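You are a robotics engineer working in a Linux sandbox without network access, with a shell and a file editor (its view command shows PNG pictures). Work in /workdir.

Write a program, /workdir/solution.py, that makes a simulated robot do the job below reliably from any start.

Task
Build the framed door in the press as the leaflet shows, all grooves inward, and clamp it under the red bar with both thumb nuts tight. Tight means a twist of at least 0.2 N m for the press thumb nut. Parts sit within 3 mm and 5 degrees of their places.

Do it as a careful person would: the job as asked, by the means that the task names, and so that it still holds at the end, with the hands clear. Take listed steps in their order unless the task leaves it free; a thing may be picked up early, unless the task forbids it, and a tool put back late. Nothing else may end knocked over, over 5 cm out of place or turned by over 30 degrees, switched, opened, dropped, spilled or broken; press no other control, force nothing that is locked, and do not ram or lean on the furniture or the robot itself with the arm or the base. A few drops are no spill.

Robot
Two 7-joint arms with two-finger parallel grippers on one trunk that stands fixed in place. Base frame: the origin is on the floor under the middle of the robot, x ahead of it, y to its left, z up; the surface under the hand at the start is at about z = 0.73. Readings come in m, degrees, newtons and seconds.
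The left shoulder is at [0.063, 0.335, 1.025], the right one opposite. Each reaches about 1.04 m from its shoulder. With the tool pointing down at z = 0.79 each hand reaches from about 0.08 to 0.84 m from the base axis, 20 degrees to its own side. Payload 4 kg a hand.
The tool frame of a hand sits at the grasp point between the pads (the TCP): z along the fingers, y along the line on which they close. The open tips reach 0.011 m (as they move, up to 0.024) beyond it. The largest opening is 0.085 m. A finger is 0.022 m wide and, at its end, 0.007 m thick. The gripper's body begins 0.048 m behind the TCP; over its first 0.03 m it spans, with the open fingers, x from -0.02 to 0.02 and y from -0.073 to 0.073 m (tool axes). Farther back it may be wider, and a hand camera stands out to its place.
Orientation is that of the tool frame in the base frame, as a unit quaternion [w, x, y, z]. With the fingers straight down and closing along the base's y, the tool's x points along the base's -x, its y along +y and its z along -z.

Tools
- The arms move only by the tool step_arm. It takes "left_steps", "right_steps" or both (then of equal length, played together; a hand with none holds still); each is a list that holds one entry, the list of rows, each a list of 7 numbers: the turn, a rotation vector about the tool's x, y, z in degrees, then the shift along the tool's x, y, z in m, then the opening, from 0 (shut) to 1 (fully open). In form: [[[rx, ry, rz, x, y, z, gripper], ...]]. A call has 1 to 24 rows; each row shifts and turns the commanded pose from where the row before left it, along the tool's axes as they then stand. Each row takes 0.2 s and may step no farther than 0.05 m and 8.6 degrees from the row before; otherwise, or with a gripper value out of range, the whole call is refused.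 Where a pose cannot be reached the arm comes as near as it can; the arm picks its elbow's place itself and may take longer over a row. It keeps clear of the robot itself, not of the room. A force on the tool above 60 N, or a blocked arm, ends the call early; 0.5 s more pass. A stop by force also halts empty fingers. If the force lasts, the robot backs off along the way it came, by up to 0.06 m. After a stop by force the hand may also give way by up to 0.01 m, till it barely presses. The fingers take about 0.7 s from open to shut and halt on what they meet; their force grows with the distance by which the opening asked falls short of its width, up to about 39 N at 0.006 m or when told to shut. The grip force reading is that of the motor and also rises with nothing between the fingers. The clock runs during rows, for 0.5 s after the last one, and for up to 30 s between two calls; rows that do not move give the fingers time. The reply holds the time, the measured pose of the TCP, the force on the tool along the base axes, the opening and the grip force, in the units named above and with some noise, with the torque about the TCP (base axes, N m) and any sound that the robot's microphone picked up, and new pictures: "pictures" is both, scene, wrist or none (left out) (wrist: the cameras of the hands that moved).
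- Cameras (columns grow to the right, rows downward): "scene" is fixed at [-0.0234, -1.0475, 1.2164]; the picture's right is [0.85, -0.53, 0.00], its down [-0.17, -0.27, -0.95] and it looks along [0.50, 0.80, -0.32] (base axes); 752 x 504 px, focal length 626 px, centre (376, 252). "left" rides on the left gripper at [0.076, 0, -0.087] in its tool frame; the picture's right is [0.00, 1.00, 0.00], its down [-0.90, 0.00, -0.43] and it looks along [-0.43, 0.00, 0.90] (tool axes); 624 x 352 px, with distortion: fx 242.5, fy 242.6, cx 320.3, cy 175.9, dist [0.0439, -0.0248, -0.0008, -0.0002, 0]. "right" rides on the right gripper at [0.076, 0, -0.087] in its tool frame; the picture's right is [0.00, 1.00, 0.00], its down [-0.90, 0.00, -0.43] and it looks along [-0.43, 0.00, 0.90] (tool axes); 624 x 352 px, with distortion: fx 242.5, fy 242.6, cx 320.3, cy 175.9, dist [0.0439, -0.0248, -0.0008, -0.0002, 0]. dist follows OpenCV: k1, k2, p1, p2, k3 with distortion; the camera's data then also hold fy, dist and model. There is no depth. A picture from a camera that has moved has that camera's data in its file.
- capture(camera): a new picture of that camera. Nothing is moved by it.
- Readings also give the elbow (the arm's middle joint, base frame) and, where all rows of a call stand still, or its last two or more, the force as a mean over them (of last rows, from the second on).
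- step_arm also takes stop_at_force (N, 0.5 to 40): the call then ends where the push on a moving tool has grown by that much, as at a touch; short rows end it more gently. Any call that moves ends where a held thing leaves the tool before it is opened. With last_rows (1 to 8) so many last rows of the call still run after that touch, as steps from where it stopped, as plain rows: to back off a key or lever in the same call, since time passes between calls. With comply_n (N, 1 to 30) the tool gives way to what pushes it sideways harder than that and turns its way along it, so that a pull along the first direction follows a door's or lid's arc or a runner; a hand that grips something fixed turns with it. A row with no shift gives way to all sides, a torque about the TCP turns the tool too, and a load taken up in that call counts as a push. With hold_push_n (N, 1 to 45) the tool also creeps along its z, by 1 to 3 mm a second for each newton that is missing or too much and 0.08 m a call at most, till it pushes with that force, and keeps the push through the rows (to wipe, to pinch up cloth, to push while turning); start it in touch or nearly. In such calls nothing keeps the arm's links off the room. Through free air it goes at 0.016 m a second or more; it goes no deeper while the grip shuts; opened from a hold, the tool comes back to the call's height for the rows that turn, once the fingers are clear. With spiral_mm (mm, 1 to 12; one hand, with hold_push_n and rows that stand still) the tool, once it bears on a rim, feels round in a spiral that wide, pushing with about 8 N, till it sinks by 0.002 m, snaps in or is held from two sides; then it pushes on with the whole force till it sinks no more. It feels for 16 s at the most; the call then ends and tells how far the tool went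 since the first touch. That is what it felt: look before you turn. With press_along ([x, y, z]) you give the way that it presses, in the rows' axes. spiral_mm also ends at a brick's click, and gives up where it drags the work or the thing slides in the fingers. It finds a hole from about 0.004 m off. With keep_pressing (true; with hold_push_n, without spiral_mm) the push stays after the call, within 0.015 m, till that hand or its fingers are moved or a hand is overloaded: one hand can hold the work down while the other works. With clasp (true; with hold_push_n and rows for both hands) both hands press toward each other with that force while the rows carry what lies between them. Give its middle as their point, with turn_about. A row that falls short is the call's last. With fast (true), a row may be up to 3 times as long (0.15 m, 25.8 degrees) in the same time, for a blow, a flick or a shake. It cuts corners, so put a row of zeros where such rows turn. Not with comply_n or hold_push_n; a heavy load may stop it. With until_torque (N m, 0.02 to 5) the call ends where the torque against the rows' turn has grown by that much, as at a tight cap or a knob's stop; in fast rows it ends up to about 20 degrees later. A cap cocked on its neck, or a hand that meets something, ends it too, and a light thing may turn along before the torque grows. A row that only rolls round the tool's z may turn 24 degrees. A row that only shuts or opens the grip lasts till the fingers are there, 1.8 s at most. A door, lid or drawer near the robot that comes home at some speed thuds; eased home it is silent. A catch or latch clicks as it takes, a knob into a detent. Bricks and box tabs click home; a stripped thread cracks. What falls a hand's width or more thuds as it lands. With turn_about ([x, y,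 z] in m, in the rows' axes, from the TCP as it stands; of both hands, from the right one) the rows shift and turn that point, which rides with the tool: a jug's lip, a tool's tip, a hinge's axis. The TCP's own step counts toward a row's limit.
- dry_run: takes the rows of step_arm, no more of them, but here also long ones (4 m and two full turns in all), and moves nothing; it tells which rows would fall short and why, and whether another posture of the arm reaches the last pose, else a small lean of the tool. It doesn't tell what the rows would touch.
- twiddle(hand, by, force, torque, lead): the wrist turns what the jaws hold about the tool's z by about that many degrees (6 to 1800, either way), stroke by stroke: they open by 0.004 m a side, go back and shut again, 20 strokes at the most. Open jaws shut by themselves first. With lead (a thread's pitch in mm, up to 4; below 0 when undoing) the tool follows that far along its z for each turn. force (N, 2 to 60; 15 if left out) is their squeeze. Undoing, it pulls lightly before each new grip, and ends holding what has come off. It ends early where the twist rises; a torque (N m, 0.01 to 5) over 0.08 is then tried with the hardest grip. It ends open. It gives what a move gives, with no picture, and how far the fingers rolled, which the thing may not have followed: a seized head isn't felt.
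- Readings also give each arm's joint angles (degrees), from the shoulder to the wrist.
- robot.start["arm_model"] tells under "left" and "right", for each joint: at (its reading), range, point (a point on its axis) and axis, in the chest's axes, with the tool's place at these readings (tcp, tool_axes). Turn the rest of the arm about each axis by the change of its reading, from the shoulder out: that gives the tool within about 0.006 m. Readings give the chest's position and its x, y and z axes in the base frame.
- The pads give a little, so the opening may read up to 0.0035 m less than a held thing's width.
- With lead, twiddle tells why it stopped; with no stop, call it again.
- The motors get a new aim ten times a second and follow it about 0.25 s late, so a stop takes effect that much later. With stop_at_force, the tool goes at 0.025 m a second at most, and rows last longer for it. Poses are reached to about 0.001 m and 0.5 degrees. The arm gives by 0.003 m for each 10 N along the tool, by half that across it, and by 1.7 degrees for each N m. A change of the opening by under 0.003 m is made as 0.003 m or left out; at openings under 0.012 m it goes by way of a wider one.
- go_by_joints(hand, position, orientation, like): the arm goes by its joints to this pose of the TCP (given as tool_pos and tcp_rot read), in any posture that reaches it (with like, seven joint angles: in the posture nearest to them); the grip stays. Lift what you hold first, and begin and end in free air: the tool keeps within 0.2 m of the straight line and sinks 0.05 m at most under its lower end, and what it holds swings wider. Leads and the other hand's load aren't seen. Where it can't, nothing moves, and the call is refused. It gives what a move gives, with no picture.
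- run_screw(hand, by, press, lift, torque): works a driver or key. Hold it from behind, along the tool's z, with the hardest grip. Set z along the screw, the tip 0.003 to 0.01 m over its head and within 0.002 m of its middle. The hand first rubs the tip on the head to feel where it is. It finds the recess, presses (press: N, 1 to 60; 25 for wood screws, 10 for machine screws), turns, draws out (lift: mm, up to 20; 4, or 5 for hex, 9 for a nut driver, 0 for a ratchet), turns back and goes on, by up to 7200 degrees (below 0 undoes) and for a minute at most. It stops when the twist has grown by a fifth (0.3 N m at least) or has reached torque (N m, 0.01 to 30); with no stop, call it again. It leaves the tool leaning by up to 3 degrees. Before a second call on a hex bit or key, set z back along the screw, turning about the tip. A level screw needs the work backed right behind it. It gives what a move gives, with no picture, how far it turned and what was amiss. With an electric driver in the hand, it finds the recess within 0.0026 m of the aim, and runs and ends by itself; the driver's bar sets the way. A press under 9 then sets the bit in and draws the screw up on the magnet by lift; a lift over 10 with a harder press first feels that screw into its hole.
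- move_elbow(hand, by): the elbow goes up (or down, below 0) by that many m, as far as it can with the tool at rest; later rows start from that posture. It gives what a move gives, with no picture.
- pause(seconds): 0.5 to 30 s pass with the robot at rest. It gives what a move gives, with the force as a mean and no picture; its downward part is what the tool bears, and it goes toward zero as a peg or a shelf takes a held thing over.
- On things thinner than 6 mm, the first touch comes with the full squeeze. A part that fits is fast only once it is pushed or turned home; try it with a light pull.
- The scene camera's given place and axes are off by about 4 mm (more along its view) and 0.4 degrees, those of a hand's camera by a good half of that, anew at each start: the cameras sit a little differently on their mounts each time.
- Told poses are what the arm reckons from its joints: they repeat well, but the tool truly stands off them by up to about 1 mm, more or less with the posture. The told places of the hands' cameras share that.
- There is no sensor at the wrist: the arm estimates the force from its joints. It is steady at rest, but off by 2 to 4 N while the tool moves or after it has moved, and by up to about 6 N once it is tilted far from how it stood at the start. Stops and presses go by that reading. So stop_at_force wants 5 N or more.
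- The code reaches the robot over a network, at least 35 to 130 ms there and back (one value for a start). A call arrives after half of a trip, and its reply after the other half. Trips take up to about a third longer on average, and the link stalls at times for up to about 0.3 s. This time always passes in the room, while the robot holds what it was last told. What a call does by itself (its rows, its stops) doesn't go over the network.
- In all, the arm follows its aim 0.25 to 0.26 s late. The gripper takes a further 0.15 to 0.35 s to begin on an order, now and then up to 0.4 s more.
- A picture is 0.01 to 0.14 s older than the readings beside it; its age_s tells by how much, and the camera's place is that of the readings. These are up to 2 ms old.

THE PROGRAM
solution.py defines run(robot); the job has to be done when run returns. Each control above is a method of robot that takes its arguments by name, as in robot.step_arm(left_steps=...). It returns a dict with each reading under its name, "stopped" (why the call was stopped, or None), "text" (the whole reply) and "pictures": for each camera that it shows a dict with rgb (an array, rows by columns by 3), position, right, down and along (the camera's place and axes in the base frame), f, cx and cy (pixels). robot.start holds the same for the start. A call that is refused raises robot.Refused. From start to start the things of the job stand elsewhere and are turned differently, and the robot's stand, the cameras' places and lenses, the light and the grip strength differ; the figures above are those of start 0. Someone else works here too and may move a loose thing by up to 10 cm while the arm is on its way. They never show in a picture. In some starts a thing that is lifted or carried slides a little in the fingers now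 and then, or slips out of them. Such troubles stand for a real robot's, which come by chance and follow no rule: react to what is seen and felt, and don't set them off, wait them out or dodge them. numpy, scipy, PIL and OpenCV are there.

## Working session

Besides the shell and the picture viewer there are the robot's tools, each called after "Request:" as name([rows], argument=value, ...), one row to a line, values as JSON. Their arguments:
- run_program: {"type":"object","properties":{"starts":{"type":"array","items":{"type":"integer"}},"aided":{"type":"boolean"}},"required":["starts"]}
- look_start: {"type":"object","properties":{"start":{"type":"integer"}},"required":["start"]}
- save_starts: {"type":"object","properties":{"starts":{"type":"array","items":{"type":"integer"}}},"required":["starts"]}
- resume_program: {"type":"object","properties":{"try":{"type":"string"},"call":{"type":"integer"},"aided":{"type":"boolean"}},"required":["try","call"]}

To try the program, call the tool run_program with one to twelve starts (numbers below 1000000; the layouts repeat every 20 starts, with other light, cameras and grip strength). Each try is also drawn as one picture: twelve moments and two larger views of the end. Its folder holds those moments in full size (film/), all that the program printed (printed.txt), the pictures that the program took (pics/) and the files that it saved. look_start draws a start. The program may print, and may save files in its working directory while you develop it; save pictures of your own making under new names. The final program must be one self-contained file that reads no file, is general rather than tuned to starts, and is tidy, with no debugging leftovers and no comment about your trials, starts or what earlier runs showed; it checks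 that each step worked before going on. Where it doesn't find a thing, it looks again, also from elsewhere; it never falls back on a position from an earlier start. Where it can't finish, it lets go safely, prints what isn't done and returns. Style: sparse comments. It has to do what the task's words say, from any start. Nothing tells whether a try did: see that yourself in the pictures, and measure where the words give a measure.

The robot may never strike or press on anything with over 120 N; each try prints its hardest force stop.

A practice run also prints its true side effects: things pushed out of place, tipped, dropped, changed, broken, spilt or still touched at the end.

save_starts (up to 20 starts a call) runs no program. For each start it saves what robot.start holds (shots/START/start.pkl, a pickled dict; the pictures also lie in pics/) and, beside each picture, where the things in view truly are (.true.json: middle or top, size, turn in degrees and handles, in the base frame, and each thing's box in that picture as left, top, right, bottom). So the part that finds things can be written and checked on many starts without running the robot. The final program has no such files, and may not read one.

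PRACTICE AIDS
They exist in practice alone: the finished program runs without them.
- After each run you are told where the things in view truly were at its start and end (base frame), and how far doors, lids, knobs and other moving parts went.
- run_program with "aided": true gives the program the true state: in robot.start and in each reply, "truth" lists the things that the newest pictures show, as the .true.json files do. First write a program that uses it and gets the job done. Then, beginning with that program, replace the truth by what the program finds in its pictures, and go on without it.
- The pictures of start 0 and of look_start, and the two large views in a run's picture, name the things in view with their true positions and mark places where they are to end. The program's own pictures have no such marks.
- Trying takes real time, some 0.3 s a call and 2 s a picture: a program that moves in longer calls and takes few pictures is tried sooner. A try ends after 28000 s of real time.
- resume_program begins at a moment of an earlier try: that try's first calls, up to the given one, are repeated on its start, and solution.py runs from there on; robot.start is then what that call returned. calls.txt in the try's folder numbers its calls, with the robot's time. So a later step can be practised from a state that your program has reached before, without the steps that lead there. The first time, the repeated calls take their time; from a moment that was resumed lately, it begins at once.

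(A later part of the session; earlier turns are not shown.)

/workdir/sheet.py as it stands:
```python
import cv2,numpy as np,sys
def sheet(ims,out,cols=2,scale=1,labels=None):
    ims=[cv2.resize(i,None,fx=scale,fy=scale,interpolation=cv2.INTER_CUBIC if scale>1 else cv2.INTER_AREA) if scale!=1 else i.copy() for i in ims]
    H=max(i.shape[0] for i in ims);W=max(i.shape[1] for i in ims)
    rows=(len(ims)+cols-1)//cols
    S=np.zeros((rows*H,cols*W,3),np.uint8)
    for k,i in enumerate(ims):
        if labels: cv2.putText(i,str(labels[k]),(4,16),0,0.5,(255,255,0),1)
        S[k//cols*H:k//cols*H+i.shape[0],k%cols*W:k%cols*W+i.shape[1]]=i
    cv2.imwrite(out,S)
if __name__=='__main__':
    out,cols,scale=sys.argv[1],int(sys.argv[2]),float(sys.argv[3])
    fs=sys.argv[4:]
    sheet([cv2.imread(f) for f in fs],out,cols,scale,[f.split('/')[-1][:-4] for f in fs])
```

```bash
cd /workdir && cat src/f_arm.py src/g_bench.py
```

```text
# ---------------------------------------------------------------- an arm

FULL_GAP = 0.085


def nearest_on(poses, pose):
    """The point of a string of poses that lies nearest to pose."""
    way = [blend(a, b, s) for a, b in zip(poses, poses[1:]) for s in np.linspace(0, 1, 21)]
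    return min(way, key=lambda p: np.linalg.norm(untwist(inv(p) @ pose) * (1, 1, 1, 0.001, 0.001, 0.001)))


class Arm:
    """Moves one hand to absolute poses and keeps its latest readings."""

    def __init__(self, robot, name):
        self.robot, self.name = robot, name
        self.side = 1 if name == "left" else -1
        self.shoulder = np.add(robot.start["chest position"], robot.start["arm_model"][name]["point"][1])
        self.offset, self.camera_error = np.zeros(3), np.eye(4)
        self.opening, self.cast = FULL_GAP, (0.0, 0.0)
        self.stance = np.array([0, 0, 0, 180.0, 0])
        self.read(robot.start)
        self.aim = self.tool

    def read(self, reply):
        w, x, y, z = reply[self.name + "_tcp_rot"]
        self.tool = frame(Rotation.from_quat([x, y, z, w]).as_matrix(), reply[self.name + "_tool_pos"] + self.offset)
        self.gap, self.force = reply[self.name + "_finger_gap"], np.array(reply[self.name + "_wrist_force"])
        self.moment, self.joints = np.array(reply[self.name + "_moment"]), reply[self.name + "_joint angles"]
        self.elbow = np.array(reply[self.name + "_elbow"])
        self.reply, self.stopped = reply, reply.get("stopped")
        picture = reply.get("pictures", {}).get(self.name)
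        self.view = None
        if picture is not None:
            self.view = View(self.name, picture, self.gap)
            self.tool = frame(self.view.told[:3, :3] @ MOUNT[:3, :3].T, self.tool[:3, 3])
            self.view.tool, self.view.cast = self.tool, self.cast
            self.view.pose = self.tool @ MOUNT @ self.camera_error
        self.stance = stance_of(self.tool, self.stance[3])

    def heading(self, stance):
        wrist = pose_of(stance)[:3] @ (0, 0, -WRIST, 1)
        return np.degrees(np.arctan2(*(wrist - self.shoulder)[1::-1]))

    def unwound(self, stance):
        """The same stance with the azimuth that lies within the last joint's travel."""
        middle = self.heading(stance) + 180 + self.side * 165
        return np.r_[stance[:3], middle + wrap(stance[3] - middle), stance[4]]

    def ease(self, stance):
        """How far (about in m) a stance is from the arm's limits; below 0 it is out of reach."""
        pose = pose_of(stance)
        span = pose[:3, 3] - WRIST * pose[:3, 2] - self.shoulder
        length = np.linalg.norm(span)
        if not 0.27 < length < 0.724:
            return min(length - 0.27, 0.724 - length)
        sag = np.arccos((length ** 2 + FOREARM ** 2 - UPPER_ARM ** 2) / (2 * length * FOREARM))
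        along = span / length
        forearm = along * np.cos(sag) - unit(EZ - along * along[2]) * np.sin(sag)
        bend = np.degrees(np.arccos(np.clip(forearm @ pose[:3, 2], -1, 1)))
        wound = stance[3] - np.degrees(np.arctan2(span[1], span[0])) - 180 - self.side * 165
        return min(length - 0.27, 0.724 - length, (112 - bend) * 0.004, (181 - abs(wound)) * 0.002, span[0] - 0.1)

    def body(self):
        """The hand and forearm as solids."""
        hand, forearm = Shape(), Shape()
        hand.boxes = [*hand_boxes(self.gap), np.array([(-0.042, -0.042, -WRIST - 0.05), (0.042, 0.042, -0.1)])]
        wrist = place(self.tool, -WRIST * EZ)
        along = unit(self.elbow - wrist)
        across = unit(np.cross(along, EY))
        forearm.solid((-0.045, -0.045, 0), (0.045, 0.045, FOREARM + 0.05))
        return [(hand, self.tool), (forearm, frame(np.c_[across, np.cross(along, across), along], wrist))]

    def rows(self, poses):
        rows, last = [], self.aim
        for pose in poses:
            d = untwist(inv(last) @ pose)
            rows.append([*map(float, d[3:]), *map(float, d[:3]), min(self.opening / FULL_GAP, 1.0)])
            last = pose
        return rows

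    def play(self, poses, look=False, touching=False, **options):
        """One row for each pose. Returns why it stopped, or None."""
        poses = list(poses) + [poses[-1]] * (2 if look else 0)
        for i in range(0, len(poses), 24):
            part, last = poses[i:i + 24], i + 24 >= len(poses)
            travel = np.linalg.norm(untwist(inv(self.aim) @ part[-1]) * (1, 1, 1, 0.004, 0.004, 0.004))
            self.stance[3] = self.azimuth_after(part)
            self.read(self.robot.step_arm(**{self.name + "_steps": [self.rows(part)]}, **options,
                                          pictures="wrist" if look and last else "none"))
            if self.stopped:
                self.aim = nearest_on([self.aim, *part], self.tool) if "row's line" in self.stopped else self.tool
                return self.stopped
            self.aim = part[-1]
            miss = untwist(inv(self.aim) @ self.tool)
            if not touching and np.linalg.norm(miss[:3]) < 0.004 and np.linalg.norm(miss[3:]) < 1.5:
                self.aim = blend(self.aim, self.tool, float(np.clip(0.15 + 3 * travel, 0, 0.6)))
        return None

    def azimuth_after(self, poses):
        azimuth = self.stance[3]
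        for pose in poses:
            azimuth = stance_of(pose, azimuth)[3]
        return azimuth

    def line(self, goal, step=0.02, **options):
        """Straight to a pose nearby."""
        d = untwist(inv(self.aim) @ goal)
        count = int(max(np.linalg.norm(d[:3]) / step, np.linalg.norm(d[3:]) / min(6.0, step * 600)) - 1e-6) + 1
        return self.play([blend(self.aim, goal, (i + 1) / count) for i in range(count)], **options)

    def path(self, stances, step=0.036):
        poses, last = [], stance_of(self.aim, self.stance[3])
        for stance in stances:
            count = int(max(np.linalg.norm((stance - last)[:3]) / step, np.linalg.norm((stance - last)[3:]) / 7.5)) + 1
            poses += [pose_of(s) for s in np.linspace(last, stance, count + 1)[1:]]
            last = stance
        return poses

    def follow(self, stances, **options):
        return self.play(self.path(stances), **options)

    def falls_short(self, stances):
        """The robot's own word on a string of stances: None, or why it would fall short."""
        poses, last = [], stance_of(self.aim, self.stance[3])
        for stance in stances:
            count = int(np.linalg.norm((stance - last)[3:]) / 50) + 1
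            poses += [pose_of(s) for s in np.linspace(last, stance, count + 1)[1:]]
            last = stance
        try:
            reply = self.robot.dry_run(**{self.name + "_steps": [self.rows(poses[:24])]})
        except self.robot.Refused:
            return None
        return reply.get(self.name + " hand would fall short")

    def push(self, home, limit, beyond=0.0015):
        """Presses straight down, keeping side forces off, till the tool rests at height home or bears limit (N)."""
        start, rest, base = self.tool[:3, 3], self.force * (1, 1, 0), self.aim
        inward = unit((self.shoulder - start) * (1, 1, 0))
        sunk, last = np.zeros(3), np.inf
        for _ in range(30):
            force, z = self.force - rest, self.tool[2, 3]
            if force[2] > limit - 2 or z < home - beyond or (z < home + 0.001 and last - z < 0.0005 and force[2] > 12):
                break
            down, last = np.clip((limit - force[2]) / 2500, 0.002, 0.006), z
            sunk += (0.6 * (start - self.tool[:3, 3]) + force / 4000) * (1, 1, 0) + down * (0.25 * inward - EZ)
            stopped = self.play([blend(self.aim, moved(base, sunk), 0.5), moved(base, sunk)], touching=True)
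            trace(self, start, sunk, home)
            if stopped:
                break
        self.line(moved(base, EZ * (self.tool[2, 3] - base[2, 3])), 0.008, touching=True)

    def set_gap(self, opening, **options):
        self.opening = opening
        return self.play([self.aim], **options)

    def look(self):
        self.play([self.aim], look=True, touching=True)
        return self.view



# ---------------------------------------------------------------- the bench

WALL_BEHIND = 0.222
# Name: shape, how it rests on the bench, how many, turns to try, share of its edges that must show.
KIT = {
    "leaflet": (LEAFLET, shift(), 1, np.arange(-115, -65, 1.5), 0.5),
    "holder": (HOLDER, shift(z=HOLDER_H / 2), 1, np.arange(0, 360, 3), 0.72),
    "bar": (BAR, shift(z=BAR_H / 2), 1, np.arange(0, 180, 1), 0.72),
    "lower stile": (LOWER_STILE, shift(z=STILE_H / 2), 1, np.arange(0, 180, 1.5), 0.77),
    "upper stile": (UPPER_STILE, shift(z=STILE_H / 2), 1, np.arange(0, 180, 1.5), 0.72),
    "panel": (PANEL, shift(z=SLOT_FLOOR + PANEL_H / 2), 1, np.arange(0, 180, 1.5), 0.6),
    "rail": (RAIL, shift(z=RAIL_H / 2), 2, np.arange(0, 360, 7.5), 0.68),
    "tenon": (TENON, shift(z=SLOT_FLOOR + TENON_H / 2), 4, np.arange(0, 180, 15), 0.6),
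    "nut": (NUT, shift(z=NUT_H / 2), 2, [0], 0.62),
}


class Thing:
    def __init__(self, name, shape, pose):
        self.name, self.shape, self.pose = name, shape, pose
        self.fixed = name in ("press", "stand")
        boxes = list(shape.boxes) if shape in (PRESS, LEAFLET) else [(shape.lo, shape.hi)]
        boxes += [(a[0] - (r, r, 0.01), a[-1] + (r, r, 0.004 + 0.9 * r)) for a, r in shape.rods if shape is PRESS]
        self.skin = skin(boxes, 0.014 if shape is LEAFLET else 0.008)

    def overlaps(self, other):
        if {self.name, other.name} in ({"tenon", "holder"}, {"panel", "stand"}):
            return False
        return min(box_distance(place(inv(b.pose) @ a.pose, a.skin).T, np.array(b.shape.boxes))
                   for a, b in ((self, other), (other, self))) < -0.0025


class Bench:
    """Both arms and all that is known about the things before them."""

    def __init__(self, robot):
        self.robot = robot
        self.arms = [Arm(robot, name) for name in HANDS]
        self.things, self.views = [], []
        self.z = 0.73
        self.press = None

    def other(self, arm):
        return self.arms[arm is self.arms[0]]

    def loose(self, name):
        return [t for t in self.things if t.name == name and not t.fixed]

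    def solids(self, *without):
        return [(t.shape, t.pose) for t in self.things if t not in without]

    def space(self, arm, gap=None, load=None, grip=None, without=(), alone=False):
        """Free space for an arm; load is a thing held at grip. With alone, the other hand doesn't count."""
        points = [place(t.pose, t.skin) for t in self.things if t is not load and t not in without]
        if not alone:
            points += [place(pose, skin([(lo - 0.012, hi + 0.012) for lo, hi in shape.boxes], 0.025))
                       for shape, pose in self.other(arm).body()]
        boxes = []
        if load is not None:
            size = load.shape.hi - load.shape.lo
            cuts = np.linspace(0, 1, int(size.max() / 0.03) + 2)
            axis = np.eye(3)[np.argmax(size)] * size
            for a, b in zip(cuts, cuts[1:]):
                piece = place(grip, corners([np.array([load.shape.lo + a * axis, load.shape.hi - (1 - b) * axis])]))
                boxes.append((piece.min(0), piece.max(0)))
        wall = self.press.pose[0, 3] + WALL_BEHIND if self.press else 0.75
        return Space(arm, np.vstack([np.zeros((0, 3)), *points]), self.z, wall, arm.opening if gap is None else gap, boxes)

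    def go(self, arm, stance, load=None, grip=None, exact=True, **options):
        """Takes a hand to a stance by a free way."""
        way = self.space(arm, load=load, grip=grip).route(stance_of(arm.aim, arm.stance[3]), stance)
        if way is None:
            raise Trouble("no free way for the %s hand" % arm.name)
        if arm.follow(way, **options):
            raise Trouble("the %s hand was stopped: %s" % (arm.name, arm.stopped))
        if exact and np.linalg.norm(arm.tool[:3, 3] - stance[:3]) > 0.006:
            raise Trouble("the %s hand fell short" % arm.name)

    def park(self, arm):
        stance = np.array([0.36, arm.side * 0.52, self.z + 0.42, 180 + arm.side * 90, 0])
        if np.linalg.norm(arm.stance[:3] - stance[:3]) > 0.02:
            self.go(arm, stance)

    def watch(self, arm, points, without=()):
        """Takes a hand to where its camera sees the points from the front."""
        middle, options = np.mean(points, 0), []
        solids = [*self.solids(*without), *self.other(arm).body()]
        arm.opening = FULL_GAP
        space = self.space(arm)
        for side, slope, distance, skew in itertools.product(range(-15, 76, 15), (58, 48, 38), (0.18, 0.23, 0.29, 0.36), (0, -25, 25)):
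            azimuth = 180 - arm.side * side
            eye = place(downward(middle, azimuth, slope), -distance * EZ)
            aim = downward((0, 0, 0), azimuth + skew, slope - 12)
            stance = arm.unwound(np.r_[eye - place(aim, MOUNT[:3, 3]), azimuth + skew, slope - 12])
            options.append((distance * 6 + abs(side) / 70 + (58 - slope) / 50 + abs(skew) / 120, stance, eye))
        best = None
        for cost, stance, eye in sorted(options, key=lambda option: option[0]):
            if best and cost > best[0]:
                break
            if arm.ease(stance) > 0.012 and space.clearance(pose_of(stance)) > 0.024:
                cost += 3 * hidden(eye, points, solids).mean()
                best = (cost, stance) if not best or cost < best[0] else best
        if best:
            self.go(arm, best[1], exact=False)

    def tour(self, arm, variant=0):
        """Pictures of this arm's half of the bench and of the press, from high up and from several sides."""
        x, y = self.press.pose[:2, 3]
        rng, views = np.random.default_rng(variant), []
        self.park(self.other(arm))
        arm.opening = FULL_GAP
        for dx, dy, dz, spin, lean in ((-0.14, 0.24, 0.35, 0, 0), (-0.02, 0.42, 0.37, 25, 0), (-0.08, 0.16, 0.35, 90, 0),
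                                       (-0.02, 0.22, 0.35, 180, -25), (-0.05, 0.0, 0.32, 180, -35), (-0.06, 0.14, 0.33, 250, 10)):
            stance = np.array([x + dx, y + arm.side * dy, self.z + dz, 180 + arm.side * spin, lean])
            if variant:
                stance += rng.uniform(-1, 1, 5) * (0.08, 0.1, 0, 0, 8)
            for _ in range(30):
                if arm.ease(stance) > 0.02:
                    break
                stance[:2] += 0.1 * ((0.42, arm.side * 0.25) - stance[:2])
            self.go(arm, stance, look=True)
            views.append(arm.view)
        return views

    def find_press(self):
        for arm in self.arms:
            arm.cast = arm.view.cast = bench_hue(arm.view, self.z)
        views = [arm.view for arm in self.arms]
        for y in (-0.1, 0.15, -0.3, None):
            for pose in candidates(views, PRESS, shift(z=self.z + BASE_H), (0.35, -0.4), (0.8, 0.25),
                                   np.arange(70, 110, 1.5), 2, edge_z=self.z + BASE_H + GUIDE_H):
                pose, fit = refine(views, PRESS, pose, leeway=(0.004, 0.004, 0.001, 0.01, 0.01, 3))
                if fit.share > 0.4 and fit.matched.sum() > 300:
                    self.press = Thing("press", PRESS, pose)
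                    self.things.append(self.press)
                    return
            if y is not None:
                arm = self.arms[y < 0]
                self.park(self.other(arm))
                self.go(arm, np.array([0.45, y, self.z + 0.38, 180, 0]), look=True)
                views.append(arm.view)
        raise Trouble("the press is not to be seen")

    def calibrate(self, views):
        """Finds how each camera sits on its hand, and how far each hand stands off its reading."""
        def sights(x):
            pose = moved(self.press.pose @ turn(EZ, x[3]), x[:3])
            own = dict(zip(HANDS, np.split(x[4:], 2)))
            return [(v, moved(v.tool, own[v.name][6:]) @ MOUNT @ twist(own[v.name][:6]), PRESS, pose) for v in views]

        fit = adjust(sights, [0.004, 0.004, 0.001, 1] + ([0.003] * 3 + [0.3] * 3 + [0.0007] * 3) * 2, (5, 3, 2, 1.5, 1.5))
        if fit.share < 0.55:
            raise Trouble("the cameras don't agree on the press")
        for view, view.pose, _, pose in sights(fit.values):
            pass
        self.press.pose, self.z = pose, pose[2, 3] - BASE_H
        for arm, own in zip(self.arms, np.split(fit.values[4:], 2)):
            arm.camera_error, arm.offset = twist(own[:6]), own[6:]
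            arm.tool, arm.aim = moved(arm.tool, arm.offset), moved(arm.aim, arm.offset)

    def recognise(self, name, pose, views, need):
        """The thing, if the views show one at about this pose and no other is there."""
        shape = KIT[name][0]
        leeway = (0.006, 0.006, 0.001, 0.01, 0.01, 4) if shape is LEAFLET else (0.004, 0.004, 0.0004, 0.01, 0.01, 4)
        pose, fit = refine(views, shape, pose, self.solids(), leeway)
        thing = Thing(name, shape, pose)
        thing.score = fit.share * tone_share(views, shape, pose, self.solids())
        good = fit.share > need and thing.score > 0.8 * need and fit.matched.sum() > 100
        return thing if good and not any(thing.overlaps(t) for t in self.things) else None

    def find_kit(self, views):
        """Finds all loose things anew; returns the names of those that are missing."""
        before, missing = self.things, []
        self.things = [t for t in before if t.fixed]
        x, y = self.press.pose[:2, 3]
        for name, (shape, rest, count, yaws, need) in KIT.items():
            count -= sum(t.name == name and t.fixed for t in before)
            poses = [t.pose for t in before if t.name == name and not t.fixed]
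            if count:
                depth, cell, edge_z = (0.12, 0.004, self.z) if shape is LEAFLET else (0.0, 0.002, None)
                poses += candidates(views, shape, shift(z=self.z) @ rest, (x - 0.26, y - 0.72),
                                    (x + WALL_BEHIND - depth, y + 0.72), yaws, count + 3, cell, edge_z)
            found = [t for t in (self.recognise(name, pose, views, need) for pose in poses) if t]
            for thing in sorted(found, key=lambda t: -t.score):
                if count and not any(thing.overlaps(t) for t in self.things):
                    self.things.append(thing)
                    count -= 1
            missing += [name] * count
        for panel in self.loose("panel"):
            self.things = [t for t in self.things if t.name != "stand"]
            self.things.append(Thing("stand", STAND, level(*panel.pose[:2, 3], self.z + STAND_H / 2, yaw_of(panel.pose))))
        return missing

    def survey(self):
        """Looks over the whole bench, again and from elsewhere while something is missing."""
        first, self.views = not self.views, []
        for variant in range(3):
            arms = sorted(self.arms, key=lambda a: -abs(a.stance[1] - a.side * 0.52))
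            self.views += [view for arm in arms for view in self.tour(arm, variant)]
            if first and not variant:
                self.calibrate(self.views)
            missing = self.find_kit(self.views)
            if not missing:
                break
        return missing
```

```bash
cd /workdir && cat src/h_plan.py src/i_steps.py src/j_hands.py x2.py xlog.py
```

```text
# ---------------------------------------------------------------- choosing a grip

# Name: how deep the pads may take it, how far from its middle, how far it must rise to come free.
HOLDS = {
    "lower stile": ((0.032,), (0, -0.02, 0.02), 0.04),
    "upper stile": ((0.032,), (0, -0.02, 0.02), 0.04),
    "tenon": ((0.015, 0.0115), (0,), 0.035),
    "rail": ((0.03,), (0, -0.008, 0.008), 0.03),
    "panel": ((0.028,), (0,), 0.04),
    "bar": ((0.018,), (0, -0.02, 0.02), 0.03),
    "nut": ((0.013,), (0,), 0.03),
}
SPARE, RELEASE = 0.018, 0.008


def thickness(shape):
    return shape.hi[1] - shape.lo[1]


def grips(name, leans):
    """Ways to hold an upright part by its faces: (cost, its pose in the tool frame)."""
    shape, (depths, offsets, _) = KIT[name][0], HOLDS[name]
    for depth, offset, side, lean in itertools.product(depths, offsets, (0, 180), leans):
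        slant = np.radians(lean)
        tip = shift(offset, 0, shape.hi[2] - depth + 0.011 * abs(np.sin(slant))) @ turn(EZ, side)
        tool = tip @ downward((-0.35 * depth * np.tan(slant), 0, 0), 0, lean) @ shift(z=-tip_reach(thickness(shape)))
        yield abs(lean - 3) / 50 + abs(offset) * 10 + (depths[0] - depth) * 40, inv(tool)


class Station:
    """Rates the grips with which one arm could take or leave a part."""

    def __init__(self, bench, arm, thing, rise, spare, shut=False):
        self.arm, self.rise, self.known = arm, rise, {}
        width = 0 if shut else thickness(thing.shape)
        self.spaces = [bench.space(arm, gap, without=[thing], alone=True) for gap in (width + spare, width)]

    def cost(self, rating, tool):
        key = rating.__name__, tool.tobytes()
            self.known[key] = rating(self.arm.unwound(stance_of(tool)))

    def reach(self, stance):
        ease = min(self.arm.ease(stance), self.arm.ease(raised(stance, self.rise + 0.015)))
        return np.inf if ease < 0.001 else 0.7 * max(1 - ease / 0.03, 0)

    def room(self, stance):
        room = 1.0
        for space, height in ((0, 0), (1, 0), (0, self.rise / 2), (0, self.rise + 0.015)):
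            room = min(room, self.spaces[space].clearance(pose_of(raised(stance, height))))
            if room < 0.003:
                return np.inf
        return max(1 - room / 0.012, 0)


class Move:
    """One arm takes a thing that stands at start, with grip, and leaves it at goal."""

    def __init__(self, cost, stations, thing, start, grip, goal):
        self.arm, self.thing, self.start, self.grip, self.goal = stations[0].arm, thing, start, grip, goal
        self.ends = list(zip(stations, (start @ inv(grip), goal @ inv(grip))))
        self.cost, self.checked = cost, False
        self.add("reach")

    def add(self, rating):
        for station, tool in self.ends:
            self.cost += station.cost(getattr(station, rating), tool) if self.cost < np.inf else 0

    def __lt__(self, other):
        return self.cost < other.cost


def likenesses(shape, pose):
    """The poses in which a part looks and fits the same."""
    turns = {RAIL: [0], NUT: range(0, 360, 20)}.get(shape, [0, 180])
    return [pose @ turn(EZ, angle) for angle in turns]


def all_moves(stations, thing, start, goal, leans):
    """Ways to bring the thing from start to goal; stations holds each arm's pair for taking and leaving."""
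    starts = likenesses(thing.shape, start)[:9] if thing.shape is NUT else [start]
    return [Move(cost, pair, thing, origin, grip, end) for pair, (cost, grip), origin, end
            in itertools.product(stations, grips(thing.name, leans), starts, likenesses(thing.shape, goal))]


def best_first(moves, limit=np.inf):
    """Those of the moves that have room, cheapest first."""
    heapq.heapify(moves)
    while moves and moves[0].cost < limit:
        move = heapq.heappop(moves)
        if move.checked:
            yield move
        else:
            move.add("room")
            move.checked = True
            heapq.heappush(moves, move)


ANY_LEAN = range(-45, 50, 4)


def direct_moves(bench, things, goal, entry, leans):
    moves = []
    leaving = [Station(bench, arm, things[0], entry + 0.01, RELEASE) for arm in bench.arms]
    for thing in things:
        taking = [Station(bench, arm, thing, HOLDS[thing.name][2], SPARE) for arm in bench.arms]
        moves += all_moves(list(zip(taking, leaving)), thing, thing.pose, goal, leans)
    return best_first(moves)


def pressing_pose(bench, thing, point, rise):
    """The arm and tool pose that put the lowest edge of the shut finger tips on a point of the thing."""
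    options = []
    for arm in bench.arms:
        station = Station(bench, arm, thing, rise, 0, shut=True)
        for side, lean in itertools.product((0, 180), (a for a in ANY_LEAN if abs(a) > 6)):
            tool = downward(point, yaw_of(thing.pose) + side, lean) @ shift(-0.0105 * np.sign(lean), 0, -tip_reach(0))
            cost = abs(lean) / 50 + station.cost(station.reach, tool) + station.cost(station.room, tool)
            options.append((cost + 0.3 * (np.linalg.norm(arm.tool[:3, 3] - point) > 0.12), arm, tool))
    cost, arm, tool = min(options, key=lambda option: option[0])
    if cost == np.inf:
        raise Trouble("no hand can press on the %s" % thing.name)
    return arm, tool


def free_spots(bench, thing):
    """Places on the bare bench with room all round, the handiest first."""
    x, y = bench.press.pose[:2, 3]
    points = np.vstack([place(t.pose, t.skin) for t in bench.things if t is not thing])
    radius = np.hypot(*thing.shape.hi[:2])
    spots = np.array(list(itertools.product(np.arange(x - 0.21 + radius, x + 0.15, 0.02), np.arange(y - 0.45, y + 0.55, 0.02))))
    room = cKDTree(points[:, :2]).query(spots)[0] - radius
    cost = np.where(room > 0.02, np.hypot(spots[:, 0] - 0.42, spots[:, 1]) - 5 * np.minimum(room, 0.05), np.inf)
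    while cost.min() < np.inf:
        spot = spots[cost.argmin()]
        cost[np.linalg.norm(spots - spot, axis=1) < 0.07] = np.inf
        yield spot


def detours(bench, things, goal, entry, leans):
    """Moves to spots on the bench from which the goal can be reached, cheapest first."""
    found = []
    for thing in things:
        rise = HOLDS[thing.name][2]
        first = [(Station(bench, arm, thing, rise, SPARE), Station(bench, arm, thing, rise, RELEASE)) for arm in bench.arms]
        second = [(taking, Station(bench, taking.arm, thing, entry + 0.01, RELEASE)) for taking, _ in first]
        yaws = [0] if thing.shape is NUT else range(0, 360 if thing.shape is RAIL else 180, 45)
        for spot, yaw in itertools.product(itertools.islice(free_spots(bench, thing), 6), yaws):
            between, limit = level(*spot, bench.z - thing.shape.lo[2], yaw), min([m.cost for m in found], default=9) + 0.3
            for onward in itertools.islice(best_first(all_moves(second, thing, between, goal, leans[::2]), limit), 1):
                for move in itertools.islice(best_first(all_moves(first, thing, thing.pose, between, ANY_LEAN[::2]), limit), 1):
                    move.cost += onward.cost
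                    found.append(move)
    return sorted(found)


# ---------------------------------------------------------------- the leaflet's steps

class Step:
    """A part, its home in the press's frame, and how far it slides in."""

    def __init__(self, label, name, u, z, entry, yaw=0):
        self.label, self.name, self.home, self.entry = label, name, level(u, 0, z, yaw), entry
        self.leans = [0] if name == "nut" else ANY_LEAN


DOOR_H, ENDS = 2 * STILE_H + RAIL_H, (("right", -1), ("left", 1))
STEPS = [
    Step("lower stile", "lower stile", 0, STILE_H / 2, GUIDE_H),
    *(Step(f"lower {end} tenon", "tenon", a * MORTISE_U, STILE_H, TENON_H / 2) for end, a in ENDS),
    *(Step(f"{end} rail", "rail", a * RAIL_U, STILE_H + RAIL_H / 2, TENON_H / 2, 90 + 90 * a) for end, a in ENDS),
    Step("panel", "panel", 0, STILE_H - PANEL_SUNK + PANEL_H / 2, RAIL_H + PANEL_SUNK),
    *(Step(f"upper {end} tenon", "tenon", a * MORTISE_U, STILE_H + RAIL_H, TENON_H / 2) for end, a in ENDS),
    Step("upper stile", "upper stile", 0, DOOR_H - STILE_H / 2, TENON_H / 2),
    Step("red bar", "bar", 0, DOOR_H + BAR_H / 2, STUD_H - DOOR_H),
    *(Step(f"{end} nut", "nut", a * POST_U, DOOR_H + BAR_H + NUT_H / 2, STUD_H - DOOR_H - BAR_H) for end, a in ENDS),
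]


# ---------------------------------------------------------------- taking and carrying

class Changed(Trouble):
    """Something is not where it was last seen."""


def slid(grip, d):
    """The grip after a slide and a turn about the point between the pads."""
    pivot = shift(z=0.012)
    return pivot @ twist(d) @ inv(pivot) @ grip


def squared(grip):
    """The grip once the pads have centred the part and turned its faces parallel to theirs."""
    across = EY * np.sign(grip[1, 1])
    up = unit(grip[:3, 2] * (1, 0, 1))
    return frame(np.c_[np.cross(across, up), across, up], grip[:3, 3] * (1, 0, 1))


CAMERA_LEEWAY = [0.0006] * 3 + [0.1] * 3


class Hand:
    """One arm at work on one part, with the other hand's camera looking on."""

    def __init__(self, bench, move):
        self.bench, self.arm, self.thing, self.grip = bench, move.arm, move.thing, move.grip
        self.shape, self.width = self.thing.shape, thickness(self.thing.shape)
        self.helper = bench.other(self.arm)
        self.thing.pose = move.start
        self.error = np.eye(4)

    def stance_for(self, pose):
        return self.arm.unwound(stance_of(pose @ inv(self.grip)))

    def tool_for(self, pose, rise=0.0):
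        """What the arm must read for the part to be at pose, raised by rise."""
        return moved(pose, rise * EZ) @ inv(self.grip) @ inv(self.error)

    def part(self):
        return self.arm.tool @ self.error @ self.grip

    def take(self):
        arm, bench, thing = self.arm, self.bench, self.thing
        depth, rise = HOLDS[thing.name][0][0], HOLDS[thing.name][2]
        bench.park(self.helper)
        arm.opening = self.width + SPARE
        bench.go(arm, raised(self.stance_for(thing.pose), rise + 0.015), look=True)
        pose, fit = refine([arm.view], self.shape, thing.pose, bench.solids(thing), (0.002, 0.002, 0.0003, 0.01, 0.01, 2), (6, 4, 3, 2))
        note("hover", self, [arm.view], fit, pose=pose)
        if fit.share < 0.45:
            raise Changed("the %s has moved" % thing.name)
        thing.pose = pose
        arm.line(self.tool_for(pose, depth + 0.006))
        if arm.line(self.tool_for(pose), 0.006, stop_at_force=10):
            arm.line(self.tool_for(pose, rise))
            raise Changed("the fingers met something at the %s" % thing.name)
        self.grip = squared(inv(arm.tool) @ pose)
        arm.set_gap(0.0)
        note("shut", self)
        if abs(arm.gap - self.width + 0.001) > 0.003:
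            arm.set_gap(self.width + SPARE)
            arm.line(self.tool_for(pose, rise))
            raise Changed("the fingers missed the %s" % thing.name)
        arm.line(self.tool_for(pose, rise), 0.008)

    def views(self):
        """A fresh picture from each hand."""
        views = [arm.view or arm.look() for arm in (self.arm, self.helper)]
        views[0].screens, views[1].screens = self.helper.body(), self.arm.body()
        self.arm.view = self.helper.view = None
        return views

    def fit_to_marks(self, part, leeway, radii=(6, 4, 3, 2)):
        """Fits part(values, tool) to both hands' pictures, with each camera set right by the press and the work in it."""
        views, marks = self.views(), [t for t in self.bench.things if t.fixed and t.name != "stand"]

        def sights(x):
            tools = [view.tool @ twist(d) for view, d in zip(views, (x[6:12], x[12:]))]
            cameras = [tool @ MOUNT @ arm.camera_error for tool, arm in zip(tools, (self.arm, self.helper))]
            things = [(self.shape, part(x[:6], tools[0]))] + [(t.shape, t.pose) for t in marks]
            return [(view, camera, *thing) for thing in things for view, camera in zip(views, cameras)]

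        fit = adjust(sights, [*leeway, *CAMERA_LEEWAY, *CAMERA_LEEWAY], radii, self.bench.solids(self.thing, *marks))
        for view, view.pose, _, _ in sights(fit.values)[:2]:
            pass
        fit.views = views
        return fit

    def measure(self):
        """Finds how the part sits in the fingers and how far the hand is off its reading."""
        fit = self.fit_to_marks(lambda d, tool: tool @ slid(self.grip, d), [0.002, 0.0004, 0.002, 0.15, 2.0, 0.15])
        self.grip, self.error = slid(self.grip, fit.values[:6]), twist(fit.values[6:12])
        note("measure", self, fit.views, fit, held=self.part())
        return fit

    def check(self, goal):
        """How far the part that was let go lies off the goal."""
        fit = self.fit_to_marks(lambda d, tool: goal @ twist(d), [0.001, 0.001, 0.003, 1, 2, 1])
        note("checked", self, fit.views, fit, held=goal @ twist(fit.values[:6]))
        return fit

    def bring(self, goal, entry):
        """Carries the part to just over the point where it enters."""
        arm = self.arm
        self.bench.go(arm, raised(self.stance_for(goal), entry + 0.025), self.thing, self.grip)
        arm.line(self.tool_for(goal, entry + 0.008), 0.006)
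        self.thing.pose = self.part()
        lo, hi = self.shape.lo, self.shape.hi
        foot = [(u, 0, lo[2] + z) for u in (lo[0], hi[0]) for z in (0.012, 0, -0.01)]
        points = place(self.part(), foot) - EX * (self.width / 2 + 0.006)
        self.bench.watch(self.helper, points, [self.thing])
        self.measure()
        arm.line(self.tool_for(goal, entry + 0.003), 0.004)

    def height(self, goal):
        return self.part()[2, 3] - goal[2, 3]

    def lower(self, goal, rise, force, step=0.003):
        stopped = self.arm.line(self.tool_for(goal, rise), step, stop_at_force=force, touching=True)
        note("lower", self, goal=goal)
        return stopped

    def release(self):
        arm = self.arm
        self.thing.pose = self.part()
        arm.set_gap(self.width + RELEASE, touching=True)
        arm.line(moved(arm.aim, (HOLDS[self.thing.name][0][0] + 0.025) * EZ), 0.008)

    def seat(self, goal, limit=24):
        self.arm.push(self.tool_for(goal)[2, 3], limit)
        note("seat", self, goal=goal)


def press_down(bench, thing, point, high, limit=54):
    """Presses the thing with shut fingers, from high over point down to it. Returns how high it stays."""
    arm, tool = pressing_pose(bench, thing, point, high + 0.01)
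    if np.linalg.norm(arm.tool[:3, 3] - point) > 0.12:
        bench.park(bench.other(arm))
    arm.opening = 0.0
    bench.go(arm, raised(arm.unwound(stance_of(tool)), high + 0.02))
    arm.line(moved(tool, (high + 0.003) * EZ), 0.005)
    arm.push(tool[2, 3], limit)
    left = arm.tool[2, 3] - tool[2, 3]
    arm.line(moved(tool, (max(left, 0) + 0.03) * EZ), 0.008)
    return left
def run(robot):
    b=Bench(robot); b.find_press(); print('missing',b.survey())
    for st in STEPS[:10]:
        goal=b.press.pose@st.home
        m=next(direct_moves(b,b.loose(st.name),goal,st.entry,st.leans))
        print('==',st.label,m.arm.name,stance_of(m.goal@inv(m.grip))[3:].round())
        h=Hand(b,m); h.take()
        h.bring(m.goal,st.entry)
        if st.name=='lower stile': h.lower(m.goal,0.017,10,0.0015)
        else:
            h.lower(m.goal,-0.003,10)
            if h.height(m.goal)>st.entry-0.003: 
                h.measure(); return
            h.seat(m.goal,15 if st.label=='lower left tenon' else 24)
        h.release(); f=h.check(m.goal); m.thing.pose=m.goal@twist(f.values[:6])
        if f.values[2]>0.0012:
            print('pressed',press_down(b,m.thing,place(m.goal,(0,0,m.thing.shape.hi[2])),f.values[2])); h.check(m.goal)
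        m.thing.pose=m.goal; m.thing.fixed=True
import pickle, time
SIGHTS=[]; LOG=[]
def pack(r):
    r=dict(r); r.pop('text',None) if 'truth' in r else None
    if 'pictures' in r: r['pictures']={k:{**p,'rgb':cv2.imencode('.png',np.asarray(p['rgb'],np.uint8))[1].tobytes()} for k,p in r['pictures'].items()}
    return r
class Logged:
    def __init__(s,robot): s.r=robot; s.start=robot.start; s.Refused=robot.Refused; LOG.append(('start',{},pack(robot.start)))
    def __getattr__(s,name):
        def call(**k):
            r=getattr(s.r,name)(**k); LOG.append((name,k,pack(r))); return r
        return call
def mm(v): return np.round(np.array(v)*((1e3,1e3,1e3,1,1,1)*4)[:len(v)],1).tolist()
def note(tag,h,views=(),fit=None,pose=None,goal=None,held=None):
    a=h.arm; s=f"{len(LOG)-1} {tag} {h.thing.name} {a.name[0]}"
    if pose is not None: s+=f" d{mm(untwist(inv(h.thing.pose)@pose))}"
    if fit is not None: s+=" "+" ".join(f"{m}/{n}" for m,n in list(zip(fit.matched,fit.seen))[:4])+(f" v{mm(fit.values[:6])} e{mm(fit.values[6:9])}" if pose is None else '')
    if goal is not None: s+=f" off{mm(untwist(inv(goal)@h.part()))}"
    if fit is None: s+=f" gap{a.gap*1e3:.1f} F{a.force.round(0).tolist()} {(a.stopped or '')[11:17]}"
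    print(s.replace(', ',' ').replace('-0.0','0').replace('0.0','0'))
    for k,v in enumerate(views):
        SIGHTS.append(dict(tag=tag,call=len(LOG)-1,k=k,name=h.thing.name,grip=h.grip,pose=pose if held is None else held,
          index=h.bench.things.index(h.thing) if h.thing in h.bench.things else -1,screens=[(sh.boxes,p) for sh,p in v.screens],
          png=cv2.imencode('.png',v.rgb.astype(np.uint8))[1].tobytes(),clear=cv2.imencode('.png',v.clear)[1].tobytes(),
          view={k:x for k,x in v.__dict__.items() if k not in('rgb','tones','clear','screens')},things=[(t.name,t.pose,t.fixed) for t in h.bench.things]))
TRACE=True
def trace(a,start,sunk,home):
    if TRACE: print('   ',mm([*(a.tool[:2,3]-start[:2]),a.tool[2,3]-home]),mm(sunk),a.force.round().astype(int).tolist(),a.stopped or '')
_run=run
def run(robot):
    try: _run(Logged(robot))
    finally:
        pickle.dump(LOG,open('log.pkl','wb')); pickle.dump(SIGHTS,open('sights.pkl','wb'))
```

```bash
cd /workdir && cat dev.py lg.py sv.py t12.py t10.py; ls runs/014_start22; tail -40 runs/014_start22/printed.txt
```

```text
import glob,pickle,sys,os,json,time
for _f in sorted(glob.glob('/workdir/src/*.py')): exec(compile(open(_f).read(),_f,'exec'))
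from sheet import sheet
np.set_printoptions(precision=4,suppress=True,linewidth=170)
def logviews(run):
    out=[]
    for h,c,l in pickle.load(open(glob.glob(f'runs/{run:03d}_*')[0]+'/log.pkl','rb')):
        v=View(h,c['pictures'][h],l.get(h+'_finger_gap')); v.reading=l; out.append(v)
    return out
def draw(view,things,k=2,box=None,camera=None,others=(),mask=True):
    im=np.clip(view.rgb,0,255).astype(np.uint8)[...,::-1].copy()
    if mask:
        e=cv2.morphologyEx(view.clear,cv2.MORPH_GRADIENT,np.ones((2,2),np.uint8))>0; im[e]=(255,0,255)
    im=cv2.resize(im,None,fx=k,fy=k,interpolation=cv2.INTER_CUBIC); allp=[]
    for s,p in things:
        i,px,n,w=visible(view,view.pose if camera is None else camera,s,p,[t for t in list(things)+list(others) if t[1] is not p]+view.screens)
        o,st=edge_offsets(view,px,n,1.5); allp+=list(px)
        for q,oo,ss in zip(px,o,st):
            cv2.circle(im,tuple(np.round(((q+.5)*k-.5)*16).astype(int)),10,(0,255,0) if abs(oo)<.8 and ss>4 else (0,0,255),-1,cv2.LINE_AA,4)
    if box=='auto' and allp:
        a=np.array(allp); box=[*(np.maximum(a.min(0)-10,0)).astype(int),*(a.max(0)+10).astype(int)]
    if box is not None and box!='auto': im=im[box[1]*k:box[3]*k,box[0]*k:box[2]*k]
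    return im
def tourviews(path):
    out=[]
    for name,rgb,d in pickle.load(open(path,'rb')):
        v=View.__new__(View); v.__dict__.update(d); v.rgb=rgb.astype(np.float32); v.tones={}; v.screens=[]; out.append(v)
    return out
def truth(layout):
    out={}
    for f in glob.glob(f'shots/{layout%20}/pics/*.true.json')+glob.glob(f'shots/{layout%20}/*.true.json'):
        j=json.load(open(f))
        for t in (j if isinstance(j,list) else j.get('things',j.get('truth'))): out[t['name']]=t
    return out
def runs(n): return sorted(glob.glob(f'runs/{n:03d}_*'))
class FakeArm:
    def __init__(s,name): s.name=name; s.offset=np.zeros(3); s.camera_error=np.eye(4)
def calviews(d):
    vs=tourviews(d+'/views.pkl'); p,cams=pickle.load(open(d+'/cal.pkl','rb'))
    for v,c in zip(vs,cams): v.pose=c
    return vs,p
def truths(d,name):
    tr=pickle.load(open(d+'/truth.pkl','rb'))
    return [t for t in tr if t['name']==name and abs(t['centre'][1])<.7 or t['name']==name=='press thumb nut']
class NoRobot:
    Refused=Exception
    def __init__(s,layout): s.start=pickle.load(open(f'/workdir/shots/{layout%20}/start.pkl','rb'))
def truebench(layout):
    b=Bench(NoRobot(layout)); pp=pickle.load(open('/workdir/press.pkl','rb'))[layout%20]
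    b.press=Thing('press',PRESS,level(*pp[:2,3],.748,90)); b.things=[b.press]; seen={}
    for f in glob.glob(f'/workdir/shots/{layout%20}/pics/*.true.json'):
        j=json.load(open(f))
        for t in (j if isinstance(j,list) else j.get('things',j.get('truth'))): seen[t['name'],tuple(t['centre'])]=t
    for d in glob.glob('/workdir/runs/00[67]_start*'):
        if int(d.split('start')[1])%20==layout%20:
            for t in pickle.load(open(d+'/truth.pkl','rb')): seen[t['name'],tuple(t['centre'])]=t
    N={'door stile':'lower stile','door rail':'rail','clamp bar':'bar','press thumb nut':'nut','centre panel':'panel','rail holder':'holder','loose tenon':'tenon','leaflet':'leaflet'}
    for t in seen.values():
        n=N.get(t['name'])
        if not n or t['centre'][1]>pp[1,3]+.62: continue
        if n=='lower stile' and t['tilt']>90: n='upper stile'
        p=level(*t['centre'],t['yaw'])
        if n=='leaflet': p=p@shift(0,-.068,-.145)
        if any(q.name==n and np.linalg.norm(q.pose[:3,3]-p[:3,3])<.01 for q in b.things): continue
        b.things.append(Thing(n,KIT[n][0],p))
        if n=='panel': b.things.append(Thing('stand',STAND,level(*p[:2,3],.742,t['yaw'])))
    return b

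class End(Exception): pass
class Replay:
    """gives back the recorded replies, whatever is asked"""
    Refused=type('Refused',(Exception,),{})
    def __init__(s,d,stop=1e9):
        s.log=pickle.load(open(d+'/log.pkl','rb')); s.i=0; s.stop=stop; s.d=d; s.start=s.load(s.log[0][2])
    def load(s,r):
        for p in r.get('pictures',{}).values():
            if isinstance(p.get('rgb'),bytes): p['rgb']=cv2.imdecode(np.frombuffer(p['rgb'],np.uint8),1)
        return r
    def __getattr__(s,name):
        def call(**k):
            s.i+=1
            if s.i>=len(s.log) or s.i>s.stop: raise End()
            n,a,r=s.log[s.i]
            if n!=name: raise End(f'{s.i} {n} {name}')
            return s.load(r)
        return call
def sights(d):
    out=[]
    for r in pickle.load(open(d+'/sights.pkl','rb')):
        v=View.__new__(View); v.__dict__.update(r['view']); v.rgb=cv2.imdecode(np.frombuffer(r['png'],np.uint8),1).astype(np.float32); v.tones={}; v.screens=[(SC(b),p) for b,p in r['screens']]
        v.clear=cv2.imdecode(np.frombuffer(r['clear'],np.uint8),0)
        r['view']=v; r['things']=[(n,SH(n),p,f) for n,p,f in r['things']]; out.append(r)
    return out
def SH(n): return {'press':PRESS,'stand':STAND}.get(n) or KIT[n][0]
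def SC(b):
    s=Shape(); s.boxes=b; return s
exec(open('dev.py').read())
d=glob.glob(f'runs/{int(sys.argv[1]):03d}_*'+(sys.argv[4] if len(sys.argv)>4 else ''))[0]; log=pickle.load(open(d+'/log.pkl','rb'))
for i in range(int(sys.argv[2]),min(int(sys.argv[3])+1,len(log))):
    n,k,r=log[i]; h=k.get('hand') or ('left' if 'left_steps' in k else 'right'); rows=np.array(k[h+'_steps'][0]) if h+'_steps' in k else np.zeros((1,7))
    if n=='dry_run': print(i,n,r); continue
    w,x,y,z=r[h+'_tcp_rot']; st=stance_of(frame(Rotation.from_quat([x,y,z,w]).as_matrix(),r[h+'_tool_pos']))
    print(i,n,h[0],len(rows),'sum',(rows[:,3:6].sum(0)*1e3).round(1),rows[:,:3].sum(0).round(1),{a:b for a,b in k.items() if 'steps' not in a and a not in('pictures','hand')},'t',r['clock'],(st[:3]*1e3).round(1),st[3:].round(2),r[h+'_wrist_force'],r[h+'_moment'],r[h+'_finger_gap'],r['stopped'] or '',{a:b for a,b in r.items() if not a.startswith(('left','right','chest','pictures','truth','clock','stopped','text'))} or '')
exec(open('dev.py').read())
# sv.py run[_start] scale cols box|-|auto calls[a|b][r]...
a=sys.argv[1].split('_'); d=glob.glob(f'runs/{int(a[0]):03d}_*'+(a[1] if len(a)>1 else ''))[0]; k=int(sys.argv[2]); ims=[]
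S=sights(d)
for c in sys.argv[5:]:
    raw='r' in c
    for s in S:
        if s['call']!=int(c.rstrip('abr')) or ('a' in c and s['k']) or ('b' in c and not s['k']): continue
        v=s['view']; T=[(sh,s['pose'] if i==s['index'] else p) for i,(n,sh,p,f) in enumerate(s['things']) if i==s['index'] or (f and n!='stand')]
        if sys.argv[4]=='-': box=None
        elif sys.argv[4][0]=='z':
            w=int(sys.argv[4][1:]); sh=SH(s['name']); c0=v.project(place(s['pose'],(0,0,sh.lo[2]*.7))); c0=np.clip(c0,(w,w*.75),(624-w,352-w*.75)); box=[int(c0[0]-w),int(c0[1]-w*.75),int(c0[0]+w),int(c0[1]+w*.75)]
        else: box=[int(x) for x in sys.argv[4].split(',')]
        ims.append(draw(v,[] if raw else T,k,box,mask=not raw))
sheet(ims,'v/a.png',int(sys.argv[3]),1)
exec(open('dev.py').read())
for L in range(int(sys.argv[1]),20,2):
    b=truebench(L); out=[]; t0=time.time()
    cnt={n:len(b.loose(n)) for n in KIT}; short=[n for n in KIT if cnt[n]!=KIT[n][2]]
    for st in STEPS:
        goal=b.press.pose@st.home; things=b.loose(st.name)
        if not things: out.append('--'); continue
        ms=list(itertools.islice(direct_moves(b,things,goal,st.entry,st.leans),1)); tag=''
        if not ms:
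            m=(detours(b,things,goal,st.entry,st.leans)+[None])[0]
            if m is None: out.append(st.name[:3]+':NONE'); things[0].pose=goal; things[0].fixed=True; continue
            m.thing.pose=m.goal; tag='D'+m.arm.name[0]; ms=list(itertools.islice(direct_moves(b,things,goal,st.entry,st.leans),1))
        m=ms[0]; s=stance_of(m.goal@inv(m.grip))
        out.append(f"{st.name[:1]}{tag}:{m.arm.name[0].upper()}{s[4]:.0f}/{m.cost:.1f}")
        m.thing.pose=m.goal; m.thing.fixed=True
    print(L,b.press.pose[:2,3].round(2),round(time.time()-t0),*out,short or '',flush=True)
exec(open('dev.py').read())
NAMES={'lower stile':'door stile','upper stile':'door stile','rail':'door rail','bar':'clamp bar','nut':'press thumb nut','panel':'centre panel','holder':'rail holder','tenon':'loose tenon','leaflet':'leaflet'}
for d in runs(int(sys.argv[1]))[int(sys.argv[2])::2]:
    vs,p=calviews(d); t=time.time()
    b=Bench.__new__(Bench); b.z=p[2,3]-BASE_H; b.press=Thing('press',PRESS,p); b.things=[b.press]
    miss=b.find_kit(vs[2:]); out=[]
    for q in b.things:
        if q.name in NAMES:
            c=q.pose[:3,3] if q.name!='leaflet' else place(q.pose,(0,.068,.145))
            T=truths(d,NAMES[q.name]); 
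            out.append(f"{q.name[:3]} {min([np.linalg.norm(c-t['centre']) for t in T]+[9])*1e3:.0f}/{q.score:.2f}")
    print(d[-2:],round(time.time()-t,1),miss,*out)
    pickle.dump([(t.name,t.pose) for t in b.things],open(d+'/things.pkl','wb'))
calls.txt
film
film.png
log.pkl
pics
printed.txt
sights.pkl
solution.py
missing []
== lower stile right [-90.   3.]
16 hover lower stile r d[0.1 -0.1 0.1 0 0 0] 185/185
19 shut lower stile r gap18.1 F[2.0 1.0 -2.0] 
Traceback (most recent call last):
  File "solution.py", line 1480, in run
    try: _run(Logged(robot))
         ~~~~^^^^^^^^^^^^^^^
  File "solution.py", line 1437, in run
    h.bring(m.goal,st.entry)
    ~~~~~~~^^^^^^^^^^^^^^^^^
  File "solution.py", line 1387, in bring
    self.bench.go(arm, raised(self.stance_for(goal), entry + 0.025), self.thing, self.grip)
    ~~~~~~~~~~~~~^^^^^^^^^^^^^^^^^^^^^^^^^^^^^^^^^^^^^^^^^^^^^^^^^^^^^^^^^^^^^^^^^^^^^^^^^^
  File "solution.py", line 969, in go
    raise Trouble("the %s hand was stopped: %s" % (arm.name, arm.stopped))
<run_path>.Trouble: the right hand was stopped: stopped in row 5 (right hand): the held thing left the tool; the commanded pose is now the measured one
```

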